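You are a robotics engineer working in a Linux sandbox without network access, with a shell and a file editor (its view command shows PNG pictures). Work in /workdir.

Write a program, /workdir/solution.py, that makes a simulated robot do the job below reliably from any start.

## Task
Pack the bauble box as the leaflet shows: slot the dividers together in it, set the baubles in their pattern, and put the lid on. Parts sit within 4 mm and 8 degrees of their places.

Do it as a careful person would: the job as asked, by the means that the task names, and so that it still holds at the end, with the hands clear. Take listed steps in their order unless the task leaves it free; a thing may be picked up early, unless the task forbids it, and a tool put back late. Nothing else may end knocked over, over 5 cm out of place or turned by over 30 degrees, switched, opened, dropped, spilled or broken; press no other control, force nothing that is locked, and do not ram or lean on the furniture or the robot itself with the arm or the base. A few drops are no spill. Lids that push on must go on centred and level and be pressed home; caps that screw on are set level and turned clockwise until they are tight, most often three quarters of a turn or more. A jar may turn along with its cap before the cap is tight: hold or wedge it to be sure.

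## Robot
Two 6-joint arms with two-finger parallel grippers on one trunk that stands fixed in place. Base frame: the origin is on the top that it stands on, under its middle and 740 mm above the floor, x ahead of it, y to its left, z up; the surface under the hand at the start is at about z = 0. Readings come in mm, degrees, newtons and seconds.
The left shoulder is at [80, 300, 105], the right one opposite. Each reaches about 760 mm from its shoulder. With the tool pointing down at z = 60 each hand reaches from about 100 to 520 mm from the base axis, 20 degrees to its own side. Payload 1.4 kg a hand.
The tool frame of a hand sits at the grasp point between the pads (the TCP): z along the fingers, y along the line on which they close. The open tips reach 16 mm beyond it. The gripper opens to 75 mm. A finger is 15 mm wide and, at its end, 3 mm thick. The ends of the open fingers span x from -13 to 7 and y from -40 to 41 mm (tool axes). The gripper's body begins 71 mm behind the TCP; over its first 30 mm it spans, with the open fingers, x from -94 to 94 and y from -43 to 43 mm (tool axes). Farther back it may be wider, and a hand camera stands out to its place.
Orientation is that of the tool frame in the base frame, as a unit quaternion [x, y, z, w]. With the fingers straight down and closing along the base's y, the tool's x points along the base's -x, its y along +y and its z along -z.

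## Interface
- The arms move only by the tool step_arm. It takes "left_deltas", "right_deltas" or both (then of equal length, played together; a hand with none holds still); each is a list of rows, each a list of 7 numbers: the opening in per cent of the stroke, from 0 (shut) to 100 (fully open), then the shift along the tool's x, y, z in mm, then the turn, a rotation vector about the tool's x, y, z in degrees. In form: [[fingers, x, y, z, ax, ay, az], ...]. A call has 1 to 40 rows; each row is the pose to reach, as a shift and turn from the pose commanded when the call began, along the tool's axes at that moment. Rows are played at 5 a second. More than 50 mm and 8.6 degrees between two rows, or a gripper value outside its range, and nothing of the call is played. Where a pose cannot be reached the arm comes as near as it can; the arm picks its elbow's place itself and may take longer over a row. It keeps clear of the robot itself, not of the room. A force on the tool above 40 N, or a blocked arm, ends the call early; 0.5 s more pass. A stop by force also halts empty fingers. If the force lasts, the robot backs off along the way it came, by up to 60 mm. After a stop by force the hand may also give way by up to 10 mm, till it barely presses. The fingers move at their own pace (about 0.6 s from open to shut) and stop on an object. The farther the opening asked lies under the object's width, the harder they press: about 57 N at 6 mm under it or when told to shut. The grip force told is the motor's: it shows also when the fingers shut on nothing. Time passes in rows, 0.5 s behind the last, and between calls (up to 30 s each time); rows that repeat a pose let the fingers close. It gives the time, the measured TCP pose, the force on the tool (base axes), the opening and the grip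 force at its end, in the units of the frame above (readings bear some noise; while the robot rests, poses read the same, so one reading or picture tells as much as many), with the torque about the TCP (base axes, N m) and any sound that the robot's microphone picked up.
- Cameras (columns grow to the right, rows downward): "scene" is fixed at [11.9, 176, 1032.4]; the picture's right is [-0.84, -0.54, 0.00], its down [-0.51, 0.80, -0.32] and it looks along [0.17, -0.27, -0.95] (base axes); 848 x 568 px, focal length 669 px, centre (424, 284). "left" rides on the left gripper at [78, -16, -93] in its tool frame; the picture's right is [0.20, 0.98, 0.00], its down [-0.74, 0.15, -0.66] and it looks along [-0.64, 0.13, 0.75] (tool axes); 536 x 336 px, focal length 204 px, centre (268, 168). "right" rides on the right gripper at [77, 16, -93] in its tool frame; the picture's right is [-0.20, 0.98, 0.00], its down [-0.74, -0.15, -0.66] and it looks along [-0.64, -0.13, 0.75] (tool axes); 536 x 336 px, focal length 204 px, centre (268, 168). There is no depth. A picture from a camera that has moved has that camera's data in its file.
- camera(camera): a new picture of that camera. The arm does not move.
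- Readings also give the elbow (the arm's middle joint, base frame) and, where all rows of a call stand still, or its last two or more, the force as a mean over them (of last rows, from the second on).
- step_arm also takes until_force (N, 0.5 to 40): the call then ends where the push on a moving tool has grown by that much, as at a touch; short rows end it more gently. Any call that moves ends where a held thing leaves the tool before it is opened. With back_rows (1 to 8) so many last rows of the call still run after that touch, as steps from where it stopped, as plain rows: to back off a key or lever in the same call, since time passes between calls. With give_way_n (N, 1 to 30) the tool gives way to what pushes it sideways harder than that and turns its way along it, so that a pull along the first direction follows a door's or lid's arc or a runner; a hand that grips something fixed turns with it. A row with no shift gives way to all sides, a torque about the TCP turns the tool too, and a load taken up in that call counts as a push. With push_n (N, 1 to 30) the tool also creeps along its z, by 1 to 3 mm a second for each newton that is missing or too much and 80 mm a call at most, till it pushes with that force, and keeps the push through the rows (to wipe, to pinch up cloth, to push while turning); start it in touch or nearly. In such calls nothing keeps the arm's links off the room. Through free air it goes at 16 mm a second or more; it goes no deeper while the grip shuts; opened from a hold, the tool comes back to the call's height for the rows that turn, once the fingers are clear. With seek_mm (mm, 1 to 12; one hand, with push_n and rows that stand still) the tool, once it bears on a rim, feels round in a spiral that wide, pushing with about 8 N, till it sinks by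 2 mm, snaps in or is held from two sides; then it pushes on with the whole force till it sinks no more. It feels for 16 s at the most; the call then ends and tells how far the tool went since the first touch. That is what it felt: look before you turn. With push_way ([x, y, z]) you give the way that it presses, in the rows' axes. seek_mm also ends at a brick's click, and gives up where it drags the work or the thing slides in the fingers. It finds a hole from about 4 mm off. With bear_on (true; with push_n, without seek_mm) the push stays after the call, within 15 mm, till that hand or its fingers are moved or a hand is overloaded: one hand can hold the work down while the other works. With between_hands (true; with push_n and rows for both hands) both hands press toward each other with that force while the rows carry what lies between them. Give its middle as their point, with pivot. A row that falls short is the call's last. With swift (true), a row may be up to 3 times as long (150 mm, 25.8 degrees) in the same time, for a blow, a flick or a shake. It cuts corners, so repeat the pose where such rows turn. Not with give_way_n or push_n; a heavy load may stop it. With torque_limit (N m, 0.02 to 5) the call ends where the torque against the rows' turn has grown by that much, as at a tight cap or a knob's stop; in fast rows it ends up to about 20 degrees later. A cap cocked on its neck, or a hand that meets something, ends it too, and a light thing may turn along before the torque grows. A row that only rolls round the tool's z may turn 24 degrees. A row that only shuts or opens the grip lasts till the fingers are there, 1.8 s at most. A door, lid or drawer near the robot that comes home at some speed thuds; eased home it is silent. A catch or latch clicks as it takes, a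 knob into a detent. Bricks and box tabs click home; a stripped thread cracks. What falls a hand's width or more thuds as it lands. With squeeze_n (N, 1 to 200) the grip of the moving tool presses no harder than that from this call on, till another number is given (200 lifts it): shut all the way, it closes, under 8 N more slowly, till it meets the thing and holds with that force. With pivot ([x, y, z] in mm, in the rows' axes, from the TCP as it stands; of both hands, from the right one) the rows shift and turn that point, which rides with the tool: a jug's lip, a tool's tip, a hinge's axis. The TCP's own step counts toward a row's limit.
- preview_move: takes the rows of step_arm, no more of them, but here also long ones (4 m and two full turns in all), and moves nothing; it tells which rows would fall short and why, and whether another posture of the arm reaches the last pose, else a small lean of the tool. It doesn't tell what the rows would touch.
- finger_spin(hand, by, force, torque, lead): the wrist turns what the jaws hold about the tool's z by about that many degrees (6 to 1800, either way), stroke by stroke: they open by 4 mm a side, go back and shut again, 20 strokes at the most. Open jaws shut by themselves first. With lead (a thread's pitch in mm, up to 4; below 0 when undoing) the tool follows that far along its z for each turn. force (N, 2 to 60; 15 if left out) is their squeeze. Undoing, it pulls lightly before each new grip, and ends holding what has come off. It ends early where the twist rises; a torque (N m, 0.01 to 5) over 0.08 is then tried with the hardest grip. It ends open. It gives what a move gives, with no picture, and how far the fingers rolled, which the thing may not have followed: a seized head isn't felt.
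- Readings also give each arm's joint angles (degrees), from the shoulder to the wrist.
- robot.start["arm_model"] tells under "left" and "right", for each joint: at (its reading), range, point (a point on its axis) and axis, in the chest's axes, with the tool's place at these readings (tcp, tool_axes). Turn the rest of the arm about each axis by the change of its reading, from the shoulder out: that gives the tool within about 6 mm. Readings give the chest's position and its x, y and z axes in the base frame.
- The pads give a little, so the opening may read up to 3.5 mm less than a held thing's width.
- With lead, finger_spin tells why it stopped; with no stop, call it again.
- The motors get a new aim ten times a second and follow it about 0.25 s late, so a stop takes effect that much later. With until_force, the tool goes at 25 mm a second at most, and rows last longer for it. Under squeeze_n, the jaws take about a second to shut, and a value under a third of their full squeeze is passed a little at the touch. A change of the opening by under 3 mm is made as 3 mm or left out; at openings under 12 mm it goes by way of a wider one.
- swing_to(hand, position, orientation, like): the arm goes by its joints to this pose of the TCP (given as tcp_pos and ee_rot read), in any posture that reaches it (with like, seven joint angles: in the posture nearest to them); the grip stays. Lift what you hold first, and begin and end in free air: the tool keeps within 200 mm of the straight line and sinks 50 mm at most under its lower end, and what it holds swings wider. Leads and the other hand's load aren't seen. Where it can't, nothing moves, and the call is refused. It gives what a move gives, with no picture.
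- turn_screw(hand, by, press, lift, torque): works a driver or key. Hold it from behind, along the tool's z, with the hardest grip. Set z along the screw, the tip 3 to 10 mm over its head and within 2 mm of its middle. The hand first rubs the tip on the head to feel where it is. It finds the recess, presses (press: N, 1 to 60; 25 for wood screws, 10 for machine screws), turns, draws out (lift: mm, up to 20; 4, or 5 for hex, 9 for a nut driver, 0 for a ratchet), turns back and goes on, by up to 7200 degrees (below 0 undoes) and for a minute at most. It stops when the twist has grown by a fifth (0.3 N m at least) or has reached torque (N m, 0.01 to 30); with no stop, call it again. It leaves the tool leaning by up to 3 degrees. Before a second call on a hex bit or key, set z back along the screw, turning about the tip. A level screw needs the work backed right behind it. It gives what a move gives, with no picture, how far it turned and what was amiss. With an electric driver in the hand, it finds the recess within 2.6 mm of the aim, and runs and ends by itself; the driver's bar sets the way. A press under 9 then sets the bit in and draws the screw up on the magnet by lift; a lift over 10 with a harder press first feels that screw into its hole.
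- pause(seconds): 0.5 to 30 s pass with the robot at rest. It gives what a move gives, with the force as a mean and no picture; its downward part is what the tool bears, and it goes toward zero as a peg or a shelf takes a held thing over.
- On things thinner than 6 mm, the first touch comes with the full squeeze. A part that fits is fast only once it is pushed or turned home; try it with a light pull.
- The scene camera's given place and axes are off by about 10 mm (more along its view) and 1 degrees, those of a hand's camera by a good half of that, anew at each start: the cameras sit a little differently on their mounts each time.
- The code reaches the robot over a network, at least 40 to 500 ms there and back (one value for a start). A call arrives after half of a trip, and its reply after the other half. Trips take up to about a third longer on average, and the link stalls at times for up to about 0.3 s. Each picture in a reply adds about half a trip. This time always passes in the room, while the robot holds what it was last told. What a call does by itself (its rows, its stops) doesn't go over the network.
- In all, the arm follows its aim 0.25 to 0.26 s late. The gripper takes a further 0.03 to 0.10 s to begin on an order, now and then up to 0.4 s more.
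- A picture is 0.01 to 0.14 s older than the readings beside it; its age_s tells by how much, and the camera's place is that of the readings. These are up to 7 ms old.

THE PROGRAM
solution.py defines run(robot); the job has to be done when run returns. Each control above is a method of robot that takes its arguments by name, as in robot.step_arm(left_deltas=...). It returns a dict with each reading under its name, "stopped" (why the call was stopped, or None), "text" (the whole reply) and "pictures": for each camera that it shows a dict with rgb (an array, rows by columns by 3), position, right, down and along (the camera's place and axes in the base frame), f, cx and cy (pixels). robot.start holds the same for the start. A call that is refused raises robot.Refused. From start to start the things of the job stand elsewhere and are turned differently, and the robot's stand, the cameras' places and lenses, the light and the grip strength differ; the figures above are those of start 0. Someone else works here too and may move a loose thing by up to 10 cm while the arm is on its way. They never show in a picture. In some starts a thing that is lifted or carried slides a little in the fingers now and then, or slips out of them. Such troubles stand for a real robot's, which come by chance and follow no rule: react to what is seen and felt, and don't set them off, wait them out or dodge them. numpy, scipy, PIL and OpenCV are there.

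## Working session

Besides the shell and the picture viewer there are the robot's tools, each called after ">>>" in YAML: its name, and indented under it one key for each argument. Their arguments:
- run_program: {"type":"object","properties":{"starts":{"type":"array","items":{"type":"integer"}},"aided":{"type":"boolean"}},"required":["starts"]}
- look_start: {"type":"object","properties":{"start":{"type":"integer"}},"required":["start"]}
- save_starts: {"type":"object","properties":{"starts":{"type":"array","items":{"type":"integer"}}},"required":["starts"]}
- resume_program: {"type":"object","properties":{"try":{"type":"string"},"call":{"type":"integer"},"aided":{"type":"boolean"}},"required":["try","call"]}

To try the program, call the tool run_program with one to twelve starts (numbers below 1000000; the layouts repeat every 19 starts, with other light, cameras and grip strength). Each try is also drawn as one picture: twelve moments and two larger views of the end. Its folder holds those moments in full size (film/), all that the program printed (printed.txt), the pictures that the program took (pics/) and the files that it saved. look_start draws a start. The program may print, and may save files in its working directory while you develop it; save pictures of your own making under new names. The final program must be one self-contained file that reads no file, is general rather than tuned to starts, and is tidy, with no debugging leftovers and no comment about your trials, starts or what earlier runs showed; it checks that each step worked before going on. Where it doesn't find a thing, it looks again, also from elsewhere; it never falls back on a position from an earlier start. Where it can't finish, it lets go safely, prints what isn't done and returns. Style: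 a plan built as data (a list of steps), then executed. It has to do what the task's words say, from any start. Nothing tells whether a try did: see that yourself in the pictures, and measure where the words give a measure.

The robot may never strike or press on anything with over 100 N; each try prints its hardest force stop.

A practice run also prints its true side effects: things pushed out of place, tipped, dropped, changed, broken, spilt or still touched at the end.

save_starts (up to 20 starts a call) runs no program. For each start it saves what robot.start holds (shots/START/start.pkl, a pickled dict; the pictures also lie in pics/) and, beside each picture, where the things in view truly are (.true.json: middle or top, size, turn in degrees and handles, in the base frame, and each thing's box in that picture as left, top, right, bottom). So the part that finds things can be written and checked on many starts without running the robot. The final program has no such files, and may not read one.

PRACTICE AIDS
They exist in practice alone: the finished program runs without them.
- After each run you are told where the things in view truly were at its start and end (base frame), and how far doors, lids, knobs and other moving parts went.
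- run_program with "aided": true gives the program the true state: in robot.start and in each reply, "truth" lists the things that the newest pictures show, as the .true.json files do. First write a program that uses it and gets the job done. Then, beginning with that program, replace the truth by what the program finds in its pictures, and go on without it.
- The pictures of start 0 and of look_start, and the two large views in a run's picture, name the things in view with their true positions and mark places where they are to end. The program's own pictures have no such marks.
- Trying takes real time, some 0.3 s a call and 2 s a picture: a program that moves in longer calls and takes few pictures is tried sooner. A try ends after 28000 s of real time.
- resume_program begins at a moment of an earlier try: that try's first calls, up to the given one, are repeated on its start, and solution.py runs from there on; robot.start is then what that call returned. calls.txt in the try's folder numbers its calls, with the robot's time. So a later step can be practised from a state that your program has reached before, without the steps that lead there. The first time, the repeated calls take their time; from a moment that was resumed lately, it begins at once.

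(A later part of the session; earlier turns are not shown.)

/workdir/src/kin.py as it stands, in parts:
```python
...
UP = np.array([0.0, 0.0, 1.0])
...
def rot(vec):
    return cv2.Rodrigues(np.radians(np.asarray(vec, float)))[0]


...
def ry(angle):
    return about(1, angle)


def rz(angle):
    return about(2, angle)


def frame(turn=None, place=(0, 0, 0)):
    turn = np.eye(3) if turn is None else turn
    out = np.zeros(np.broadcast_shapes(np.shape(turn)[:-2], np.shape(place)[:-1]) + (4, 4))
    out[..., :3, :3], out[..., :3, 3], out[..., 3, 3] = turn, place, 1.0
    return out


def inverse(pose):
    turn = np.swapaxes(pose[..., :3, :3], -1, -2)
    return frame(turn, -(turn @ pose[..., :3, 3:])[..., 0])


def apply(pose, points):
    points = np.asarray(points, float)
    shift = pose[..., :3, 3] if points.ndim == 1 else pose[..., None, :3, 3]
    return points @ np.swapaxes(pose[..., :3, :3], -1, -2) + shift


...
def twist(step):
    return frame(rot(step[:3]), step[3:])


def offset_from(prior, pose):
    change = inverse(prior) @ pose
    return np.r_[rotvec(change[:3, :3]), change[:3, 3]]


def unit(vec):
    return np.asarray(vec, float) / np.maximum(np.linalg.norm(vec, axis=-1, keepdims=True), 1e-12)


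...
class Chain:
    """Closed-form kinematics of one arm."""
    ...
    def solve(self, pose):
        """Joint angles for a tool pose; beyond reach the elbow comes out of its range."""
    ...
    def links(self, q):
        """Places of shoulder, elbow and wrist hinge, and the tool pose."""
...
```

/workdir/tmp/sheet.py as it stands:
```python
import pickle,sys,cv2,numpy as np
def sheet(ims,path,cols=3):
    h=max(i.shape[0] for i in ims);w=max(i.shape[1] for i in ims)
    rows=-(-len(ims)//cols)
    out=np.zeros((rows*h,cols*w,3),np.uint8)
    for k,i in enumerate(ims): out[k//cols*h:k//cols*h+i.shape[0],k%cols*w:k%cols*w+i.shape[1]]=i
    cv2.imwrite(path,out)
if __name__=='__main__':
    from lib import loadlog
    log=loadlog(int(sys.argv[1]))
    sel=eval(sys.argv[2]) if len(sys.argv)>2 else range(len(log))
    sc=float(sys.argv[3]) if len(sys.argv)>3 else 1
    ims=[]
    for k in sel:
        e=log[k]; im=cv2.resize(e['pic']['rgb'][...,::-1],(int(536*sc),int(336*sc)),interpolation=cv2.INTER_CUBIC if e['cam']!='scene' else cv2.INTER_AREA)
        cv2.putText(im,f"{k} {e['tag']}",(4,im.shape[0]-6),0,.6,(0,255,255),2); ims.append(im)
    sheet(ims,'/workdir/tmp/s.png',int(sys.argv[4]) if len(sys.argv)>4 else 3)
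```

```bash
cd /workdir; cat src/box.py src/tips.py src/calib.py src/bauble.py
```

```text
BOX_HALF, BOX_INNER, BOX_HEIGHT, BOX_FLOOR = 72.0, 69.0, 54.0, 3.0
LANE = 23.5
RIB_IN, RIB_OUT, RIB_DEPTH, RIB_TOP, RIB_SHOULDER = 2.0, 5.0, 4.0, 43.0, 37.0


def rim_edges():
    edges = []
    for turn in (0, 90, 180, 270):
        for half, out in ((BOX_HALF, 1), (BOX_INNER, -1)):
            a, b, way = np.array([[half, -66, BOX_HEIGHT], [half, 66, BOX_HEIGHT], [out, 0, 0]]) @ rz(turn).T
            edges.append(Edge(a, b, way, "pale", 1))
    return edges


def rib_edges(eye):
    """The outer outlines of the four guides, as seen from the eye."""
    edges = []
    for wall in (-1, 1):
        for lane in (-LANE, LANE):
            for side in (-1, 1):
                y = lane + side * RIB_OUT
                x = wall * (BOX_INNER if (eye[1] - y) * side > 0 else BOX_INNER - RIB_DEPTH)
                edges.append(Edge([x, y, BOX_FLOOR + 3], [x, y, RIB_TOP - 3], [0, side, 0], "red", -1, 0.5))
    return edges


def wall_blocks():
    blocks = []
    for side in (-1, 1):
        low, high = sorted((side * BOX_INNER, side * BOX_HALF))
        blocks += [[[low, -BOX_HALF, 0], [high, BOX_HALF, BOX_HEIGHT]],
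                   [[-BOX_HALF, low, 0], [BOX_HALF, high, BOX_HEIGHT]]]
    return blocks


def find_squares(view, image, z, half, band, count=3):
    """Likely poses of a level square whose border is bright in the image, best first."""
    laid, sight = view.from_above(image, z)
    laid, sight = (cv2.resize(part, None, fx=0.5, fy=0.5, interpolation=cv2.INTER_AREA) for part in (laid, sight))
    reach = int((half + band) * 0.72 / CELL) + 1
    spots = 2 * CELL * np.stack(np.meshgrid(*[np.arange(-reach, reach + 1)] * 2, indexing="ij"), axis=2)
    yaws, scores = np.arange(0.0, 90.0, 7.5), []
    for yaw in yaws:
        beyond = np.abs(spots @ rz(yaw)[:2, :2]).max(axis=2) - half
        means = []
        for ring in (np.abs(beyond + band / 2 + 1) < band / 2, np.abs(beyond - band / 2 - 3) < band / 2):
            ring = ring.astype(np.float32) / ring.sum()
            means.append([cv2.filter2D(part, -1, ring, borderType=cv2.BORDER_CONSTANT) for part in (laid, sight)])
        (inner, inner_sight), (outer, outer_sight) = means
        scores.append((inner / (inner_sight + 0.02) - outer / (outer_sight + 0.02))
                      * np.sqrt(np.maximum(np.minimum(inner_sight, outer_sight), 0.0)))
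    scores, found = np.array(scores), []
    for _ in range(count):
        turn, row, column = np.unravel_index(np.argmax(scores), scores.shape)
        if scores[turn, row, column] < 0.15:
            break
        found.append(flat_pose(*(MAP[0, 0] + CELL * (2 * np.array([row, column]) + 0.5)), z, yaws[turn]))
        scores[:, max(row - 5, 0):row + 6, max(column - 5, 0):column + 6] = 0.0
    return found


def fit_box(view, guess, rough, reaches=(14, 6, 3, 2), covered=None):
    """The box near a guess, or None. A rough view's own pose is not yet calibrated."""
    spread = [6, 6, 10, 30, 30, 20] if rough else [0.4, 0.4, 10, 30, 30, 1.2]
    covered = view.covered() if covered is None else covered
    fit = Fit(view, inverse(view.pose) @ guess, rim_edges(), spread, reaches, covered)
    sides = fit.hits.reshape(4, 2).sum(axis=1) >= 10
    if fit.support < (0.65 if rough else 0.45) or fit.hits.sum() < 70 or sides.sum() < (3 if rough else 2):
        return None
    if not (sides[0] or sides[2]) or not (sides[1] or sides[3]):
        return None
    level = angle_between(fit.place[:3, 2], UP) < (12 if rough else 2.5)
    return fit if level and abs(fit.place[2, 3]) < (45 if rough else 6) else None


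def find_box(view, rough=False, covered=None):
    """Searches the whole picture for the box."""
    inside = np.minimum(view.shade("plain") + 0.6 * (view.shade("red") + view.shade("green") + view.shade("gold")), 1)
    fits = []
    for rise in (0, -22, 22) if rough else (0,):
        for square in find_squares(view, inside, BOX_HEIGHT + rise, BOX_HALF, 14.0):
            fits.append(fit_box(view, moved(square, -BOX_HEIGHT * UP), rough, (18, 8, 3, 2), covered))
            if fits[-1] is not None and fits[-1].support > 0.7:
                return fits[-1]
    return max((fit for fit in fits if fit is not None), key=lambda fit: fit.hits.sum(), default=None)


def lane_redness(view, place):
    """How red the guides look, if they run across the x of this pose of the box; and how many were in sight."""
    x, lane, side, z = grid((-66.5, 66.5), (-LANE, LANE), (-3.5, 3.5), np.arange(10.0, 40.0, 4.0))
    points = np.c_[x, lane + side, z]
    pixels = view.project(apply(place, points))
    eye = apply(inverse(place), view.pose[:3, 3])
    sight = view.inside(pixels) & (sample(view.covered(), pixels) < 0.5) & ~shadowed(points, eye, wall_blocks())
    return sample(view.shade("red"), pixels)[sight].sum(), sight.sum()


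def find_tip(view, guess):
    """Pixel of the end of the dark finger that lies near the guess, or None."""
    x0, y0 = int(guess[0]) - 45, int(guess[1]) - 45
    patch = cv2.resize(view.grey[y0:y0 + 90, x0:x0 + 90], None, fx=4, fy=4, interpolation=cv2.INTER_CUBIC)
    black = cv2.resize(view.shade("black")[y0:y0 + 90, x0:x0 + 90], None, fx=4, fy=4) > 0.5
    count, labels, stats, _ = cv2.connectedComponentsWithStats(black.astype(np.uint8))
    rooted = [k for k in range(1, count) if stats[k, 1] + stats[k, 3] == len(labels) and stats[k, 1] > 8]
    if not rooted:
        return None
    finger = labels == max(rooted, key=lambda k: stats[k, 3])
    row = int(np.argmax(finger.any(axis=1)))
    column = int(np.mean(np.nonzero(finger[row])[0]))
    if row < 20 or row > 325 or not 30 < column < 330:
        return None
    near = patch[row - 20:row + 28, column - 28:column + 28]
    behind, dark = near[:8], np.percentile(near[-12:], 10)
    if behind.std() > 0.06 * view.level or behind.mean() < dark + 0.35 * view.level:
        return None
    inside = near < (behind.mean() + dark) / 2
    top = int(np.argmax(inside.any(axis=1)))
    across = np.nonzero(inside[min(top + 6, len(inside) - 1)])[0]
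    if not 6 <= len(across) <= 36:
        return None
    return np.array([x0 + (column - 28 + across.mean() + 0.5) / 4 - 0.5, y0 + (row - 20 + top) / 4 - 0.5])


FINGER_END = np.array([5.0, 1.5, 16.0])


class Calibration:
    """Least squares for both arms' joint offsets, camera mounts and play, from fingertips and views of the box."""

    ARM_SPREAD = np.r_[[1.2, 1.5, 1.5, 2.0, 2.0, 2.0], [0.6] * 3, [6.0] * 3, 0.08]

    def __init__(self):
        self.values, self.prior = np.zeros(26), np.zeros(26)
        self.spread = np.tile(self.ARM_SPREAD, 2)
        self.sightings, self.cost = [], 0.0

    @staticmethod
    def slots(arm):
        return np.arange(13) + (0 if arm.side == "left" else 13)

    def add(self, slots, misses_of, gate):
        """Takes in a sighting, given as a function from values to scaled misses, if it goes with the others."""
        sightings, values = self.sightings + [(slots, misses_of)], self.values.copy()
        for _ in range(4):
            total, pull = np.diag(self.spread ** -2.0), (values - self.prior) / self.spread ** 2
            cost = (values - self.prior) @ pull
            for where, function in sightings:
                miss = function(values[where] + np.vstack([np.zeros(len(where)), 0.01 * np.eye(len(where))]))
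                slope = (miss[1:] - miss[0]) / 0.01
                total[np.ix_(where, where)] += slope @ slope.T
                pull[where] += slope @ miss[0]
                cost += miss[0] @ miss[0]
            step = np.linalg.solve(total, pull)
            values, cost = values - step, cost - step @ pull
            if np.abs(step).max() < 0.3:
                break
        if cost - self.cost > gate:
            return False
        self.sightings, self.values, self.cost = sightings, values, cost
        return True

    def see_tips(self, arm, view):
        """Learns the camera's mount from the fingertips in a picture; true if it took both."""
        ends = (FINGER_END + [0, arm.opening / 2, 0]) * [[1, -1, 1], [1, 1, 1]]
        pixels = [find_tip(view, guess) for guess in view.pixels(apply(inverse(arm.mount()), ends))]
        if any(pixel is None for pixel in pixels):
            return False
        centre, f = view.centre, view.f

        def misses_of(values):
            seen = apply(inverse(arm.mount(values)), ends)
            return (centre + f * seen[..., :2] / seen[..., 2:] - pixels).reshape(-1, 4) / 0.4

        return self.add(self.slots(arm), misses_of, 30.0)

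    def see_box(self, arm, fit):
        """Learns from a view of the box. A view that doesn't go with the last ones counts as a moved box."""
        back, turn = inverse(fit.pose), fit.pose[:3, :3].T
        carry = np.block([[turn, np.zeros((3, 3))], [np.radians(np.cross(back[:3, 3], turn.T).T), turn]])
        noise = fit.covariance + carry @ np.diag([0.17] * 3 + [0.5] * 3) ** 2 @ carry.T
        scale, read, slack, yaw = np.linalg.inv(np.linalg.cholesky(noise)), arm.read, arm.slack, yaw_of(fit.place)

        def misses_of(values):
            camera = arm.chain.tool(read + arm.offsets(slack, values)) @ arm.mount(values)
            box = frame(rz(yaw + wrap(values[:, 15] - yaw, 90.0)), np.c_[values[:, 13:15], np.zeros(len(values))])
            change = back @ inverse(camera) @ box
            turns = np.degrees(change[:, [2, 0, 1], [1, 2, 0]] - change[:, [1, 2, 0], [2, 0, 1]]) / 2
            return np.c_[turns, change[:, :3, 3]] @ scale.T

        count = len(self.values)
        if count > 26 and self.add(np.r_[self.slots(arm), count - 3:count], misses_of, 30.0):
            return True
        self.values, self.prior = (np.r_[old, fit.place[:2, 3], yaw] for old in (self.values, self.prior))
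        self.spread = np.r_[self.spread, 200.0, 200.0, 40.0]
        if not self.add(np.r_[self.slots(arm), count:count + 3], misses_of, 20.0):
            self.values, self.prior, self.spread = self.values[:count], self.prior[:count], self.spread[:count]
        return False


BALL, CAP_RADIUS, CAP_TOP = 18.0, 5.0, 24.0
ON_TABLE, IN_DIMPLE, IN_BOX = 18.0, 30.0, 21.0
BAUBLE_SHADES = {"red": "red", "gold": "gold", "silver": "plain"}


class Sphere:
    """A ball's outline fitted in a picture. Its centre comes from the outline's size, weighed against a known height."""

    def __init__(self, view, guess, colour, reach=0.4, height=None, radius=BALL):
        self.view, self.colour = view, colour
        seen = apply(inverse(view.pose), guess)
        way, size = unit(seen), radius / np.sqrt(max(seen @ seen - radius ** 2, 1.0))
        ring = rz(np.arange(0.0, 360.0, 6.0))[:, :2, 0]
        for span in (reach, 0.12):
            axes = rot(unit(np.cross(UP, way)) * angle_between(UP, way))
            pixel = way[2] ** 1.5 / (view.f * size)
            span = max(span, 2.5 * pixel)
            steps = np.linspace(1 - span, 1 + span, 2 * int(span / max(0.5 * pixel, 0.012)) + 1)
            strength, sight = self.edges(axes, size, ring, steps, pixel)
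            shift, grown, on_edge = self.circle(strength, ring, steps, span, pixel)
            way, size = unit(axes @ np.r_[size * shift, 1.0]), size * grown
        self.sight, self.support = sight.mean(), on_edge.sum() / max(sight.sum(), 1)
        self.ray, distance = view.pose[:3, :3] @ way, radius * np.sqrt(1 + size ** -2.0)
        self.doubt = distance * np.hypot(0.25 * pixel, 0.006) / max(self.sight * self.support, 0.1)
        self.free = view.pose[:3, 3] + distance * self.ray
        self.centre = self.free if height is None else self.at_height(height)
        inner = np.c_[size * np.vstack([0.45 * ring, 0.75 * ring]), np.ones(2 * len(ring))]
        pixels = view.pixels(inner @ rot(unit(np.cross(UP, way)) * angle_between(UP, way)).T)
        clear = view.inside(pixels) & (sample(view.covered(), pixels) < 0.5)
        self.filled = sample(view.shade(BAUBLE_SHADES[colour]), pixels)[clear].sum() / max(clear.sum(), 30)

    def edges(self, axes, size, ring, steps, pixel):
        """Strength of the outline along each spoke, and which spokes are in sight."""
        def spots(radii):
            flat = size * ring[:, None, :] * radii[None, :, None]
            return self.view.pixels(np.concatenate([flat, np.ones_like(flat[..., :1])], axis=2) @ axes.T)

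        view, inner, outer = self.view, spots(steps - 0.8 * pixel), spots(steps + 0.8 * pixel)
        change = (sample(view.soft, outer) - sample(view.soft, inner)) / view.level
        strength = np.linalg.norm(change - 0.7 * change.mean(axis=2, keepdims=True), axis=2)
        shade = view.shade(BAUBLE_SHADES[self.colour])
        within, beyond = sample(shade, spots(steps - 2.5 * pixel)), sample(shade, spots(steps + 2.5 * pixel))
        strength *= np.clip(1.0 + within - beyond, 0.0, 2.0) * (0.3 + 0.7 * np.minimum(2 * within, 1.0))
        sight = view.inside(outer) & (sample(view.covered(), outer) < 0.5)
        return strength * sight, sight[:, len(steps) // 2]

    @staticmethod
    def circle(strength, ring, steps, span, pixel):
        """The circle that runs along most edges: its shift and size, and the spokes that bear it out."""
        index, pitch = np.arange(len(ring)), steps[1] - steps[0]
        tries = grid(*[np.linspace(-0.75, 0.75, 11) * span] * 2, np.linspace(-0.4, 0.4, 7) * span).T
        basis = np.c_[ring, np.ones(len(ring))]
        width = 2 * int(0.075 * span / pitch) + 1
        votes = cv2.dilate(np.minimum(strength, 0.2).astype(np.float32), np.ones((1, width), np.uint8))
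        spots = np.rint((tries @ basis.T + span) / pitch).astype(int)
        total = (votes[index, np.clip(spots, 0, len(steps) - 1)] * (spots >= 0) * (spots < len(steps))).sum(axis=1)
        best = tries[np.argmax(total * (1 - 0.1 * np.sum(tries ** 2, axis=1) / span ** 2))]
        for window in (max(0.2 * span, 1.5 * pixel), 1.5 * pixel, 1.2 * pixel):
            near = np.abs(steps - 1 - (basis @ best)[:, None]) <= window + pitch
            peak = np.clip(np.argmax(strength * near, axis=1), 1, len(steps) - 2)
            before, top, after = (strength[index, peak + k] for k in (-1, 0, 1))
            found = steps[peak] - 1 + 0.5 * pitch * np.clip((after - before) / (2 * top - before - after + 1e-6), -1, 1)
            good = (top > 0.04) & (top >= before) & (top >= after)
            for _ in range(3):
                weight = good * np.minimum(top, 0.2) / (1 + ((found - basis @ best) / (0.5 * window)) ** 2) ** 2
                best = best + np.linalg.solve(basis.T @ (basis * weight[:, None]) + 0.01 * np.eye(3),
                                              basis.T @ (weight * (found - basis @ best)))
        return best[:2], 1 + best[2], good & (np.abs(found - basis @ best) < max(0.7 * pixel, 0.025))

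    def at_height(self, z, doubt=1.0):
        along = (z - self.free[2]) / min(self.ray[2], -0.05)
        return self.free + self.ray * along * self.doubt ** 2 / (self.doubt ** 2 + (doubt / self.ray[2]) ** 2)

    def sound(self, low=ON_TABLE, high=IN_DIMPLE):
        """Whether this looks like a bauble that rests between these heights."""
        slack = 4.0 + 3.0 * self.doubt * abs(self.ray[2])
        return (self.sight > 0.45 and self.support > 0.55 and self.filled > 0.5
                and low - slack < self.free[2] < high + slack)


def find_spheres(view, colour, allowed=None):
    """All baubles of a colour in a picture, within the allowed cells of the map."""
    laid, sight = view.from_above(view.shade(BAUBLE_SHADES[colour]), 24.0)
    distance = CELL * np.hypot(*np.meshgrid(*[np.arange(-12, 13)] * 2))
    disc, ring = np.float32(distance < 15), np.float32(np.abs(distance - 31) < 4)
    score = cv2.filter2D(laid, -1, disc / disc.sum() - 0.7 * ring / ring.sum())
    score, found = score if allowed is None else score * allowed, []
    for _ in range(16):
        cell = np.unravel_index(np.argmax(score), score.shape)
        if score[cell] < 0.38:
            break
        score[np.linalg.norm(MAP - MAP[cell], axis=2) < 22] = 0.0
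        sphere = Sphere(view, np.r_[MAP[cell], 24.0], colour)
        if sphere.sound() and all(angle_between(sphere.ray, other.ray) > 1.5 for other in found):
            found.append(sphere)
    return found
```

```bash
cd /workdir; cat src/solids.py src/arm.py src/plan.py src/dev.py; cat build.sh; cat tmp/lib.py; cat tmp/t15.py
```

```text
class Solids:
    """Blocks with rounded edges, each a pose, half sizes and a radius, to keep clear of."""

    def __init__(self, items):
        poses, halves, radii = zip(*items)
        self.back, self.halves, self.radii = inverse(np.array(poses)), np.array(halves, float), np.array(radii, float)

    def gaps(self, points):
        """Distance from each point to the nearest solid."""
        flat = np.reshape(points, (-1, 3)).astype(np.float32)
        least = np.full(len(flat), np.inf, np.float32)
        low, high = flat.min(axis=0), flat.max(axis=0)
        for back, half, radius in zip(self.back, self.halves, self.radii):
            middle = np.maximum(np.abs(apply(back, (low + high) / 2)) - half, 0.0)
            if np.linalg.norm(middle) - radius > np.linalg.norm(high - low) / 2 + 110.0:
                continue
            x, y, z = np.abs(np.float32(back[:3, :3]) @ flat.T + np.float32(back[:3, 3:])) - np.float32(half)[:, None]
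            outside = np.sqrt(np.maximum(x, 0) ** 2 + np.maximum(y, 0) ** 2 + np.maximum(z, 0) ** 2)
            least = np.minimum(least, outside + np.minimum(np.maximum(np.maximum(x, y), z), 0) - np.float32(radius))
        return least.reshape(np.shape(points)[:-1])


def ball(centre, radius):
    return frame(None, centre), (0, 0, 0), radius


def rod(a, b, radius):
    a, b = np.asarray(a, float), np.asarray(b, float)
    way = unit(b - a)
    return frame(rot(unit(np.cross(UP, way)) * angle_between(UP, way)), (a + b) / 2), (0, 0, np.linalg.norm(b - a) / 2), radius


def block(pose, half, height):
    """A block that stands on the origin of its pose."""
    return pose @ frame(None, [0, 0, height / 2]), (half[0], half[1], height / 2), 0.0


def hand_balls(opening):
    """Balls (x, y, z, radius) in the tool frame that cover the hand: its body, then its fingers."""
    body = [[x, y, -80, 16] for x in (-80, -42, -5) for y in (-50, -17, 17, 50)]
    body += [[-44, 0, -118, 36], [-44, 0, -166, 44], [85, -12, -117, 24], [85, 12, -117, 24], [42, 0, -125, 16]]
    plate = [[1, 12, 3], [5, 1, 3], [-11, 3, 3], [4, -14, 5], [-22, -12, 5], [0, -32, 8], [-37, -28, 8],
             [-2, -52, 12], [-35, -50, 12], [-66, -50, 12]]
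    fingers = [[x, side * (opening / 2 + radius - 1), z, radius] for x, z, radius in plate for side in (-1, 1)]
    return np.array(body, float), np.array(fingers, float)


class Failure(Exception):
    """A step didn't work out; it may be tried again."""


class Arm:
    """One arm, moved in true joint angles: the calibration and the joints' friction are allowed for."""

    PLAY = 0.17
    JOINT_PACE = np.array([7.0, 7.0, 8.0, 8.0, 8.0, 8.0])

    def __init__(self, robot, side, calibration):
        self.robot, self.side, self.calibration, self.chain = robot, side, calibration, Chain(side)
        self.friction, self.sag = np.array([0.25, 0.75, 0.65, 0.3, 0.4, 0.3]), np.zeros(6)
        self.slack, self.read, self.load = 0.0, None, np.zeros((0, 4))
        self.take(robot.start)
        self.aim, self.grip = self.chain.tool(self.read), self.opening
        self.given_mount = inverse(self.aim) @ picture_pose(robot.start["pictures"][side])

    def take(self, reply):
        """Keeps the readings of a reply."""
        read = np.delete(reply[f"{self.side}_joint angles"], 2).astype(float)
        finer = self.chain.solve(frame(self.chain.tool(read)[:3, :3], reply[f"{self.side}_tcp_pos"]))
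        read = finer if np.abs(finer - read).max() < 0.3 else read
        if self.read is not None:
            self.slack = self.slack_after(self.slack, read[0] - self.read[0])
        self.read, self.opening = read, float(reply[f"{self.side}_opening"])
        self.force, self.stopped = np.array(reply[f"{self.side}_force"], float), reply.get("stopped")

    def slack_after(self, slack, turn):
        return float(np.clip(slack - turn / self.PLAY, -1.0, 1.0))

    def errors(self, values=None):
        return self.calibration.values[self.calibration.slots(self)] if values is None else values

    def offsets(self, slack, values=None):
        values = self.errors(values)
        return values[..., :6] + (self.PLAY + values[..., 12:13]) * slack * np.eye(6)[0]

    def mount(self, values=None):
        values = self.errors(values)
        turn = rx(values[..., 6]) @ ry(values[..., 7]) @ rz(values[..., 8])
        return frame(self.given_mount[:3, :3] @ turn, self.given_mount[:3, 3] + values[..., 9:12])

    @property
    def joints(self):
        return self.read + self.offsets(self.slack)

    @property
    def pose(self):
        return self.chain.tool(self.joints)

    def margin(self, q):
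        """How far true joint angles keep from the ends of their ranges."""
        read = q - self.offsets(0.0)
        return np.minimum(read - Chain.LOW, Chain.HIGH - read).min(axis=-1)

    def clearance(self, q, solids, opening=None, fingers=True):
        """Least gap of hand, load and forearm to the solids and to the arm's own upper part."""
        shoulder, elbow, hinge, tool = self.chain.links(q)
        body, tips = hand_balls(self.grip if opening is None else opening)
        balls = np.vstack([body, tips, self.load]) if fingers else body
        points = apply(tool, balls[:, :3])
        way = (elbow - shoulder)[..., None, :] / Chain.UPPER
        along = np.clip(np.sum((points - shoulder[..., None, :]) * way, axis=-1, keepdims=True), 0, Chain.UPPER)
        own = np.linalg.norm(points - shoulder[..., None, :] - along * way, axis=-1) - 42.0
        forearm = solids.gaps(np.stack([hinge, (hinge + elbow) / 2, elbow], axis=-2)) - 45.0
        return np.minimum((np.minimum(solids.gaps(points), own) - balls[:, 3]).min(axis=-1), forearm.min(axis=-1))

    def solids(self):
        shoulder, elbow, hinge, tool = self.chain.links(self.joints)
        return [rod(shoulder, elbow, 45), rod(elbow, hinge, 50), rod(hinge, apply(tool, [-44, 0, -110]), 50),
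                (tool @ frame(None, [3, 0, -60]), (90, 60, 65), 10.0)]

    def swing(self, q):
        """Goes to joint angles by the robot's own means, which also fixes the commanded pose."""
        read = q - self.offsets(0.0)
        self.aim = self.chain.tool(read)
        self.take(self.robot.swing_to(
            hand=self.side, position=self.aim[:3, 3].tolist(), like=np.insert(read, 2, 0.0).tolist(),
            orientation=Rotation.from_matrix(self.aim[:3, :3]).as_quat().tolist()))

    def send(self, aims, **options):
        """Plays motor angles, a row each; false if the robot stopped."""
        poses, last = [], self.chain.solve(self.aim)
        for aim in aims:
            for count in itertools.count(1):
                part = self.chain.tool(np.linspace(last, aim, count + 1))
                steps = np.abs([np.linalg.norm(offset_from(a, b).reshape(2, 3), axis=1) for a, b in zip(part, part[1:])])
                if (steps < [8.5, 49.0]).all():
                    break
            poses, last = poses + list(part[1:]), aim
        while poses:
            steps = np.array([offset_from(self.aim, pose) for pose in poses[:40]])
            count = int(np.argmax(np.r_[np.linalg.norm(steps[:, :3], axis=1) > 165.0, True]))
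            rows = np.c_[np.full(count, self.grip / 0.75), steps[:count, 3:], steps[:count, :3]]
            self.take(self.robot.step_arm(**{f"{self.side}_deltas": rows.tolist()}, **options))
            if self.stopped:
                self.aim = self.chain.tool(self.read)
                return False
            self.aim, poses = poses[count - 1], poses[count:]
        return True

    def follow(self, path, free=True, **options):
        """Follows true joint angles, a row each. In free air it learns how far the joints trail."""
        aims, last, slack, way = [], self.joints, self.slack, np.zeros(6)
        start = last
        for q in path:
            way, slack = np.clip(way + (q - last) / 0.12, -1, 1), self.slack_after(slack, q[0] - last[0])
            aims.append(q - self.offsets(slack) + self.sag + self.friction * way)
            last = q
        done = self.send(aims, **options)
        if done and free:
            short = np.clip(last - self.joints, -0.5, 0.5) * (np.abs(last - start) > 1.0) * (np.abs(way) == 1.0)
            self.friction = np.clip(self.friction + 0.12 * short * way, 0.1, 1.6)
            self.sag = np.clip(self.sag + 0.12 * short, -1.0, 1.0)
        return done

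    def line(self, *poses, pace=12.0, free=True, **options):
        """Moves the tool in straight lines through the poses, at about so many mm a row."""
        path, last = [], self.pose
        for number, pose in enumerate(poses, 1):
            turn, shift = rotvec(last[:3, :3].T @ pose[:3, :3]), pose[:3, 3] - last[:3, 3]
            count = int(np.ceil(max(np.linalg.norm(shift), 2.5 * np.linalg.norm(turn), 0.1) / pace))
            for share in shares(count, number == len(poses)):
                path.append(self.chain.solve(frame(last[:3, :3] @ rot(turn * share), last[:3, 3] + shift * share)))
            last = pose
        if self.margin(np.array(path)).min() < -1.0:
            raise Failure("a straight move is out of reach")
        return self.follow(path, free, **options)

    def settle(self, pose, across=0.9, height=1.3, tries=3):
        """Corrects the tool's place until it is near enough to the pose."""
        for _ in range(tries):
            miss = pose[:3, 3] - self.pose[:3, 3]
            if np.hypot(miss[0], miss[1]) < across and abs(miss[2]) < height:
                return True
            self.follow([self.chain.solve(pose)], False)
        return False

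    def route(self, goal, solids, room=18.0):
        """A way through the joints to the goal, bowed up or back as far as the solids ask for."""
        start = self.joints
        share = np.linspace(0, 1, 25)[:, None]
        near = np.minimum(self.clearance(np.array([start, goal]), solids), room)
        wanted = np.minimum(np.minimum(near[0] + 150 * share, near[1] + 150 * (1 - share)), room)[:, 0] - 2.0
        bow = np.sin(np.pi / 2 * np.clip(np.minimum(share, 1 - share) / 0.3, 0, 1))
        best = None
        for lift, back in ((0, 0), (5, 0), (10, 4), (16, 6), (12, 14), (24, 10), (30, 26), (42, 24)):
            path = start + (goal - start) * (share ** 2 * (3 - 2 * share) if lift else share)
            path = path + bow * [0, -lift, back, 0, 0, 0]
            path[1:-1] = np.clip(path[1:-1], Chain.LOW + self.offsets(0.0) + 1, Chain.HIGH + self.offsets(0.0) - 1)
            spare = (self.clearance(path, solids) - wanted).min()
            if best is None or spare > best[0]:
                best = spare, path
            if spare >= 0:
                break
        if best[0] < -12.0:
            raise Failure("no clear way for the arm")
        return best[1]

    def go(self, goal, solids, **options):
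        """Moves through free air to a tool pose or to joint angles."""
        path = self.route(self.chain.solve(goal) if goal.ndim == 2 else goal, solids)
        tools = self.chain.tool(path)
        steps = np.array([np.linalg.norm(offset_from(a, b).reshape(2, 3), axis=1) for a, b in zip(tools, tools[1:])])
        cost = np.maximum((steps / [7.8, 42.0]).max(axis=1), (np.abs(np.diff(path, axis=0)) / self.JOINT_PACE).max(axis=1))
        run = np.r_[0.0, np.cumsum(cost + 1e-6)]
        stops = run[-1] * shares(int(np.ceil(run[-1])), True)
        if not self.follow(np.column_stack([np.interp(stops, run, joint) for joint in path.T]), **options):
            raise Failure(f"the {self.side} arm stopped: {self.stopped}")
        if np.abs(path[-1] - self.joints).max() > 2.0:
            self.swing(path[-1])

    def set_grip(self, opening, rows=1, **options):
        """Opens or shuts the fingers while the arm keeps its place."""
        self.grip = opening
        return self.send([self.read + self.sag] * rows, **options)

    def look(self, balance=None):
        view = View(self.robot.camera(camera=self.side)["pictures"][self.side], balance)
        view.pose, view.tool = self.pose @ self.mount(), self.pose
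        return view


def shares(count, ease):
    """Parts of a way for so many rows; eased, one more row slows down at the end."""
    if not ease:
        return np.arange(1, count + 1) / count
    return np.r_[np.arange(1, count) / count, 1.0 - 0.25 / count, 1.0]


def viewpoints(arm, target, solids, distances, rays=(20,), pitches=range(-20, 41, 10), leans=(0,), room=22.0):
    """Joint angles from which the camera has the target in view, and how steeply each looks down on it."""
    bearing = bearing_of(target - arm.chain.base)
    turn, pitch, lean, distance, ray = grid(range(-120, 121, 20), pitches, leans, distances, rays)
    axes = hand_turn(bearing + turn, pitch, lean)
    sight = np.c_[-np.sin(np.radians(ray)), 0 * ray, np.cos(np.radians(ray))]
    reach = arm.mount()[:3, 3] + distance[:, None] * sight
    q = arm.chain.solve(frame(axes, target - (axes @ reach[..., None])[..., 0]))
    slant = angle_between((axes @ sight[..., None])[..., 0], -UP)
    keep = (arm.margin(q) > 3.0) & (slant < 62.0)
    q, slant = q[keep], slant[keep]
    keep = arm.clearance(q, solids) > room if len(q) else []
    return q[keep], slant[keep]


def travel(start, q):
    """About how many seconds the way between joint angles takes."""
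    return np.maximum((np.abs(q - start) / Arm.JOINT_PACE).max(axis=-1), np.abs(q - start)[..., [0, 5]].sum(axis=-1) / 10) / 5


import pickle, time
np.set_printoptions(precision=1, suppress=True, linewidth=200)
class Spy:
    """development only: logs every call"""
    def __init__(s, robot):
        s._r, s.start, s.Refused = robot, robot.start, robot.Refused
        s.truth, s.t, s.last = robot.start.get('truth'), robot.start['t'], robot.start
        s.f = open('log.pkl', 'wb'); s.calls = open('moves.pkl', 'wb'); s.n = 0; s.tag = ''; s.arms = {}; s.wall = {}; s.pics = 0
    def __getattr__(s, name):
        def call(**kw):
            t = time.time(); r = getattr(s._r, name)(**kw); s.n += 1
            s.wall[name] = s.wall.get(name, 0) + time.time() - t
            s.t = r.get('t', s.t)
            if name == 'camera':
                s.truth = r.get('truth'); c = kw['camera']; a = s.arms.get(c)
                pickle.dump(dict(tag=s.tag, cam=c, call=s.n, pic=r['pictures'][c], truth=s.truth, reading={k: v for k, v in s.last.items() if k not in ('pictures', 'truth', 'text')},
                    read=a and a.read, slack=a and a.slack, tool=a and a.pose, camera=a and a.pose @ a.mount(), given=a and a.given_mount, opening=a and a.opening), s.f); s.f.flush(); s.pics += 1
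            elif name != 'preview_move':
                s.last = r
                pickle.dump((s.n, name, s.tag, kw, {k: v for k, v in r.items() if k not in ('pictures', 'truth')}), s.calls); s.calls.flush()
                extra = [l for l in r['text'].split('\n') if l and not l.startswith(('left_', 'right_', 'chest', 't:')) and 'joints allow' not in l]
                if extra or r.get('stopped'): print('   !', s.n, r.get('stopped'), *extra)
            return r
        return call
    def things(s, name): return [t for t in s.truth or [] if name in t['name']]
#!/bin/bash
# usage: build.sh [extra files...]
cd /workdir/src; cat $(cat ORDER) > /workdir/solution.py; cd /workdir
for f in "$@"; do cat $f >> solution.py; done
python3 -m py_compile solution.py && wc -l solution.py
import pickle,json,glob,os,sys
for _f in open('/workdir/src/ORDER').read().split():
    if os.path.exists(f'/workdir/src/{_f}'): exec(compile(open(f'/workdir/src/{_f}').read(),_f,'exec'))
from sheet import sheet
np.set_printoptions(precision=2,suppress=True,linewidth=200)
def start(i): return pickle.load(open(f'/workdir/shots/{i}/start.pkl','rb'))
def truth(i,c='scene'): return json.load(open(f'/workdir/shots/{i}/pics/000_{c}.true.json'))['things']
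def loadlog(r,name='log'):
    f=open(glob.glob(f'/workdir/runs/{r:03d}_*/{name}.pkl')[0],'rb'); out=[]
    try:
        while True: out.append(pickle.load(f))
    except (EOFError,pickle.UnpicklingError): pass
    return out[0] if isinstance(out[0],list) else out
def vw(e):
    v=View(e['pic']); v.pose=e['camera']; v.tool=e['tool']; return v
def bgr(v,s=1): return cv2.resize(np.clip(v.rgb[...,::-1],0,255).astype(np.uint8),None,fx=s,fy=s,interpolation=cv2.INTER_CUBIC)
def dots(im,px,s=1,col=(0,255,255),r=1):
    for p in np.reshape(px,(-1,2)):
        if abs(p).max()<3000: cv2.circle(im,(int(round(((p[0]+.5)*s-.5)*16)),int(round(((p[1]+.5)*s-.5)*16))),r*16,col,-1,cv2.LINE_AA,4)
def label(im,t): cv2.putText(im,str(t),(4,im.shape[0]-6),0,.55,(0,255,255),2); return im
from lib import *
for run in (9,909):
    L=loadlog(run); D=[]; ims=[]
    for k,e in enumerate(L):
        if e['tag'][0]!='v': continue
        v=vw(e); T=e['truth']; rec=dict(k=k,side=e['cam'],read=e['read'],slack=e['slack'],given=e['given'],box=None,balls=[]); im=bgr(v)
        b=[t for t in T if t['name']=='bauble box'][0]; W=flat_pose(*b['centre'][:2],0,b['yaw'])
        F=find_box(v,True)
        if F is not None and np.linalg.norm(F.place[:2,3]-W[:2,3])<60:
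            q=round((yaw_of(F.place)-b['yaw'])/90)*90
            rec['box']=(F.pose,F.covariance,W@frame(rz(q))); dots(im,v.pixels(apply(F.pose,F.rows[F.good,:3])))
        old=Sphere.sound; Sphere.sound=lambda s:s.sight>.9 and s.support>.75 and s.filled>.5 and -40<s.free[2]<80
        for col in ('red','gold','silver'):
            for s in find_spheres(v,col):
                C=[x for x in T if x['name']==col+' bauble']; p=v.pose[:3,3]+s.ray*(27-v.pose[2,3])/s.ray[2]
                tr=min(C,key=lambda x:np.linalg.norm(np.array(x['centre'])-p))
                dots(im,v.project(s.free),1,(255,0,0),2)
                if np.linalg.norm(np.array(tr['centre'])-p)<32 and tr['tilt']==0:
                    rec['balls'].append((apply(inverse(v.pose),s.free),np.array(tr['centre'])-[0,0,3],col,s.doubt))
        Sphere.sound=old
        D.append(rec); ims.append(label(im,f"{k} {e['cam']} {len(rec['balls'])}"))
    pickle.dump(D,open(f'tmp/cal{run}.pkl','wb'))
    sheet([cv2.resize(i,None,fx=.65,fy=.65,interpolation=cv2.INTER_AREA) for i in ims],f'tmp/s{run}.png',6)
```

```bash
cd /workdir; cat tmp/e1.py; cat > tmp/t16.py <<'EOF'
from lib import *
from scipy.optimize import least_squares
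def torques(chain,q):
    sh,el,hi,tool=chain.links(q); rad=rz(chain.sign*q[0])[:,0]
    hand=apply(tool,[-30,0,-100]); wr=apply(tool,Chain.WRIST_IN_TOOL)
    m=[((sh+el)/2,1.2),(el,.6),((el+hi)/2,.8),(hi,.5),(wr,.4),(hand,.8)]
    t2=sum(w*(p-sh)@rad for p,w in m); t3=sum(w*(p-el)@rad for p,w in m[2:]); t4=sum(w*(p-hi)@rad for p,w in m[4:])
    ax5=(rz(chain.sign*q[0])@ry(q[1]+q[2]+q[3]-180))[:,0]
    t5=.8*np.cross(hand-wr,-UP)@ax5
    return np.array([0,t2,t3,t4,t5,0])*9.81e-3
def model(chain,rec,p,use):
    q=rec['read']+p['off']+np.eye(6)[0]*.17*rec['slack']
    if 'gain' in use: q=q+p['gain']*(rec['read']-[0,20,80,70,90,0])/60
    if 'flex' in use: q=q+p['flex']*torques(chain,rec['read'])/[1,5,3,.7,.5,1]
    T=chain.tool(q)
    if 'base' in use: T=frame(None,chain.base)@twist(p['base'])@frame(None,-chain.base)@T
    g=rec['given']
    return T@frame(g[:3,:3]@rot(p['mrot']),g[:3,3]+p['mshift'])
SP=dict(off=[3]*6,mrot=[1]*3,mshift=[8]*3,gain=[2]*6,flex=[2]*6,base=[2,2,2,10,10,10])
def fit(D,side,use,verbose=False,balls=True):
    chain=Chain(side); keys=['off','mrot','mshift']+list(use); sp=np.concatenate([SP[k] for k in keys])
    def unpack(x):
        p={};i=0
        for k in keys: p[k]=x[i:i+len(SP[k])]; i+=len(SP[k])
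        return p
    def res(x,show=False):
        p=unpack(x); out=[x/sp]; B=[];S=[]
        for rec in D:
            if rec['side']!=side: continue
            C=model(chain,rec,p,use)
            if rec['box']:
                P,cov,W=rec['box']; d=offset_from(P,inverse(C)@W)
                out.append(np.linalg.solve(np.linalg.cholesky(cov+np.diag([.15]*3+[.5]*3)**2),d)); B.append(d)
                if show: print(rec['k'],'box',d,np.round(rec['read']))
            for seen,true,col,doubt in rec['balls']:
                t=apply(inverse(C),true); a=np.degrees(np.cross(unit(seen),unit(t)))
                if balls: out.append(a/.3)
                S.append(np.r_[np.linalg.norm(a),np.linalg.norm(np.cross(unit(seen),t)),np.linalg.norm(seen)-np.linalg.norm(t)])
                if show: print(rec['k'],'   ball',col,true,S[-1],round(np.linalg.norm(t)))
        return (np.array(B),np.array(S)) if show is None else np.concatenate(out)
    r=least_squares(res,np.zeros(len(sp)),loss='soft_l1')
    B,S=res(r.x,None)
    print(side,use,'cost %.0f'%r.cost,'box',len(B),np.sqrt((B**2).mean(0)),'balls',len(S),np.median(S,0))
    if verbose: print(unpack(r.x)); res(r.x,True)
    return unpack(r.x)
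if __name__=='__main__':
  for run in (9,909):
    D=pickle.load(open(f'tmp/cal{run}.pkl','rb'))
    for side in ('left','right'):
        for use in ((),('gain',),('flex',),('base',),('gain','flex','base')): fit(D,side,use)
EOF
python3 tmp/t16.py
```

```text
def run(robot):
    robot = Spy(robot); cal = Calibration(); rng = np.random.default_rng(1)
    arms = robot.arms = {s: Arm(robot, s, cal) for s in ('left', 'right')}
    T = robot.truth; far = max(t['centre'][0] for t in T if 'divider' in t['name'])
    fixed = [block(frame(None, [300, 0, -100]), (900, 900), 170), rod([0, 0, 0], [-20, 0, 700], 45),
             block(frame(ry(18), [far + 50, 100, 0]), (10, 450), 290)] + [rod([60, y, 0], [60, y, 110], 55) for y in (-300, 300)]
    other = lambda a: arms['left' if a.side == 'right' else 'right']
    S = lambda a: Solids(fixed + other(a).solids())
    park = np.array([-40, -15, 100, 70, 90, 0.])
    park[0] = 40
    for a in arms.values():
        q = park * [-1 if a.side == 'left' else -1, 1, 1, 1, 1, 1]
        a.park = q; a.swing(np.r_[0, q[1:]])
        print(a.side, a.pose[:3, 3], a.chain.tool(q)[:3, 3])
    arms['right'].go(arms['right'].park, S(arms['right']))
    box = np.array([t for t in T if t['name'] == 'bauble box'][0]['centre']); box[2] = 54
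    baubles = [np.array(t['centre']) for t in T if t['name'].endswith('bauble')]
    lid = np.array([t for t in T if 'lid' in t['name']][0]['centre'])
    for a in arms.values():
        targets = [box] * 8 + ([lid, lid, [far - 20, lid[1] - 50, 46]] + sorted(baubles, key=lambda b: -b[1])[:4] if a.side == 'left' else baubles)
        done = []
        for k, target in enumerate(targets):
            q, slant = viewpoints(a, np.array(target, float), S(a), (190, 260, 340, 450) if k < 8 else (170, 220), (18,), leans=(-20, 0, 20))
            if not len(q): print('no view', target); continue
            score = np.min([np.linalg.norm((q - d) * [1, 1, 1, .7, 1, .4], axis=1) for d in done], axis=0) - .5 * slant if done and k < 8 else -slant - 8 * travel(a.joints, q) + rng.normal(0, 6, len(q))
            goal = q[np.argmax(score)]; done.append(goal); robot.tag = f'v{k}'; t = robot.t
            try: a.go(goal, S(a))
            except Failure as e: print(e); continue
            G = a.chain.tool(goal); errs = [a.pose[:3, 3] - G[:3, 3]]
            v = a.look()
            if k % 2:
                for _ in range(2):
                    a.settle(G, 0, 0, 1); errs.append(a.pose[:3, 3] - G[:3, 3])
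            if k == 3:
                for o in (0, 15, 30, 50, 75):
                    a.set_grip(o); robot.tag = f'o{o}'; a.look()
            print(a.side[0], k, goal.round(0), 'dt %.1f' % (robot.t - t), *errs)
        print(a.friction.round(2).tolist(), a.sag.round(2).tolist())
        a.go(a.park, S(a))
    print(robot.t, robot.wall, time.process_time())
left () cost 74 box 10 [0.95 0.79 0.36 0.79 2.63 2.45] balls 30 [ 0.26  1.36 -3.08]
left ('gain',) cost 64 box 10 [0.89 0.7  0.4  0.82 2.7  2.33] balls 30 [ 0.27  1.34 -2.09]
left ('flex',) cost 59 box 10 [0.87 0.69 0.4  0.77 2.56 2.27] balls 30 [ 0.24  1.25 -2.19]
left ('base',) cost 19 box 10 [0.89 0.2  0.21 0.47 2.61 2.49] balls 30 [ 0.16  0.8  -1.23]
left ('gain', 'flex', 'base') cost 14 box 10 [0.8  0.21 0.21 0.37 2.43 2.38] balls 30 [ 0.14  0.7  -0.62]
right () cost 114 box 8 [0.53 0.46 0.21 0.97 0.87 1.26] balls 40 [ 0.57  2.35 -2.37]
right ('gain',) cost 83 box 8 [0.55 0.4  0.35 0.86 0.78 1.19] balls 40 [ 0.43  1.82 -1.91]
right ('flex',) cost 82 box 8 [0.45 0.39 0.26 0.99 0.92 1.2 ] balls 40 [ 0.39  1.72 -1.98]
right ('base',) cost 22 box 8 [0.07 0.13 0.16 0.18 0.37 0.54] balls 40 [ 0.23  0.99 -2.25]
right ('gain', 'flex', 'base') cost 13 box 8 [0.07 0.13 0.17 0.24 0.31 0.32] balls 40 [ 0.14  0.66 -2.03]
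left () cost 76 box 11 [0.9  0.29 0.24 1.71 1.8  1.46] balls 26 [0.35 1.91 0.83]
left ('gain',) cost 45 box 11 [0.7  0.26 0.35 1.05 1.23 1.33] balls 26 [0.22 1.47 1.05]
left ('flex',) cost 47 box 11 [0.61 0.34 0.31 1.33 1.43 1.29] balls 26 [0.25 1.33 1.49]
left ('base',) cost 29 box 11 [0.52 0.53 0.29 1.38 1.58 1.33] balls 26 [0.14 1.04 2.38]
left ('gain', 'flex', 'base') cost 12 box 11 [0.42 0.43 0.27 1.12 1.18 1.08] balls 26 [0.1  0.63 2.7 ]
right () cost 258 box 13 [0.87 0.59 0.4  3.34 5.03 3.99] balls 33 [ 0.69  2.66 -1.39]
right ('gain',) cost 165 box 13 [1.14 0.61 0.64 1.93 4.51 2.54] balls 33 [ 0.56  2.32 -0.89]
right ('flex',) cost 184 box 13 [1.08 0.78 0.4  2.32 4.52 2.58] balls 33 [ 0.63  2.63 -1.45]
right ('base',) cost 32 box 13 [0.66 0.45 0.47 1.49 4.19 2.5 ] balls 33 [ 0.15  0.64 -2.88]
right ('gain', 'flex', 'base') cost 17 box 13 [0.61 0.38 0.42 1.41 4.07 2.57] balls 33 [ 0.11  0.44 -2.42]
```

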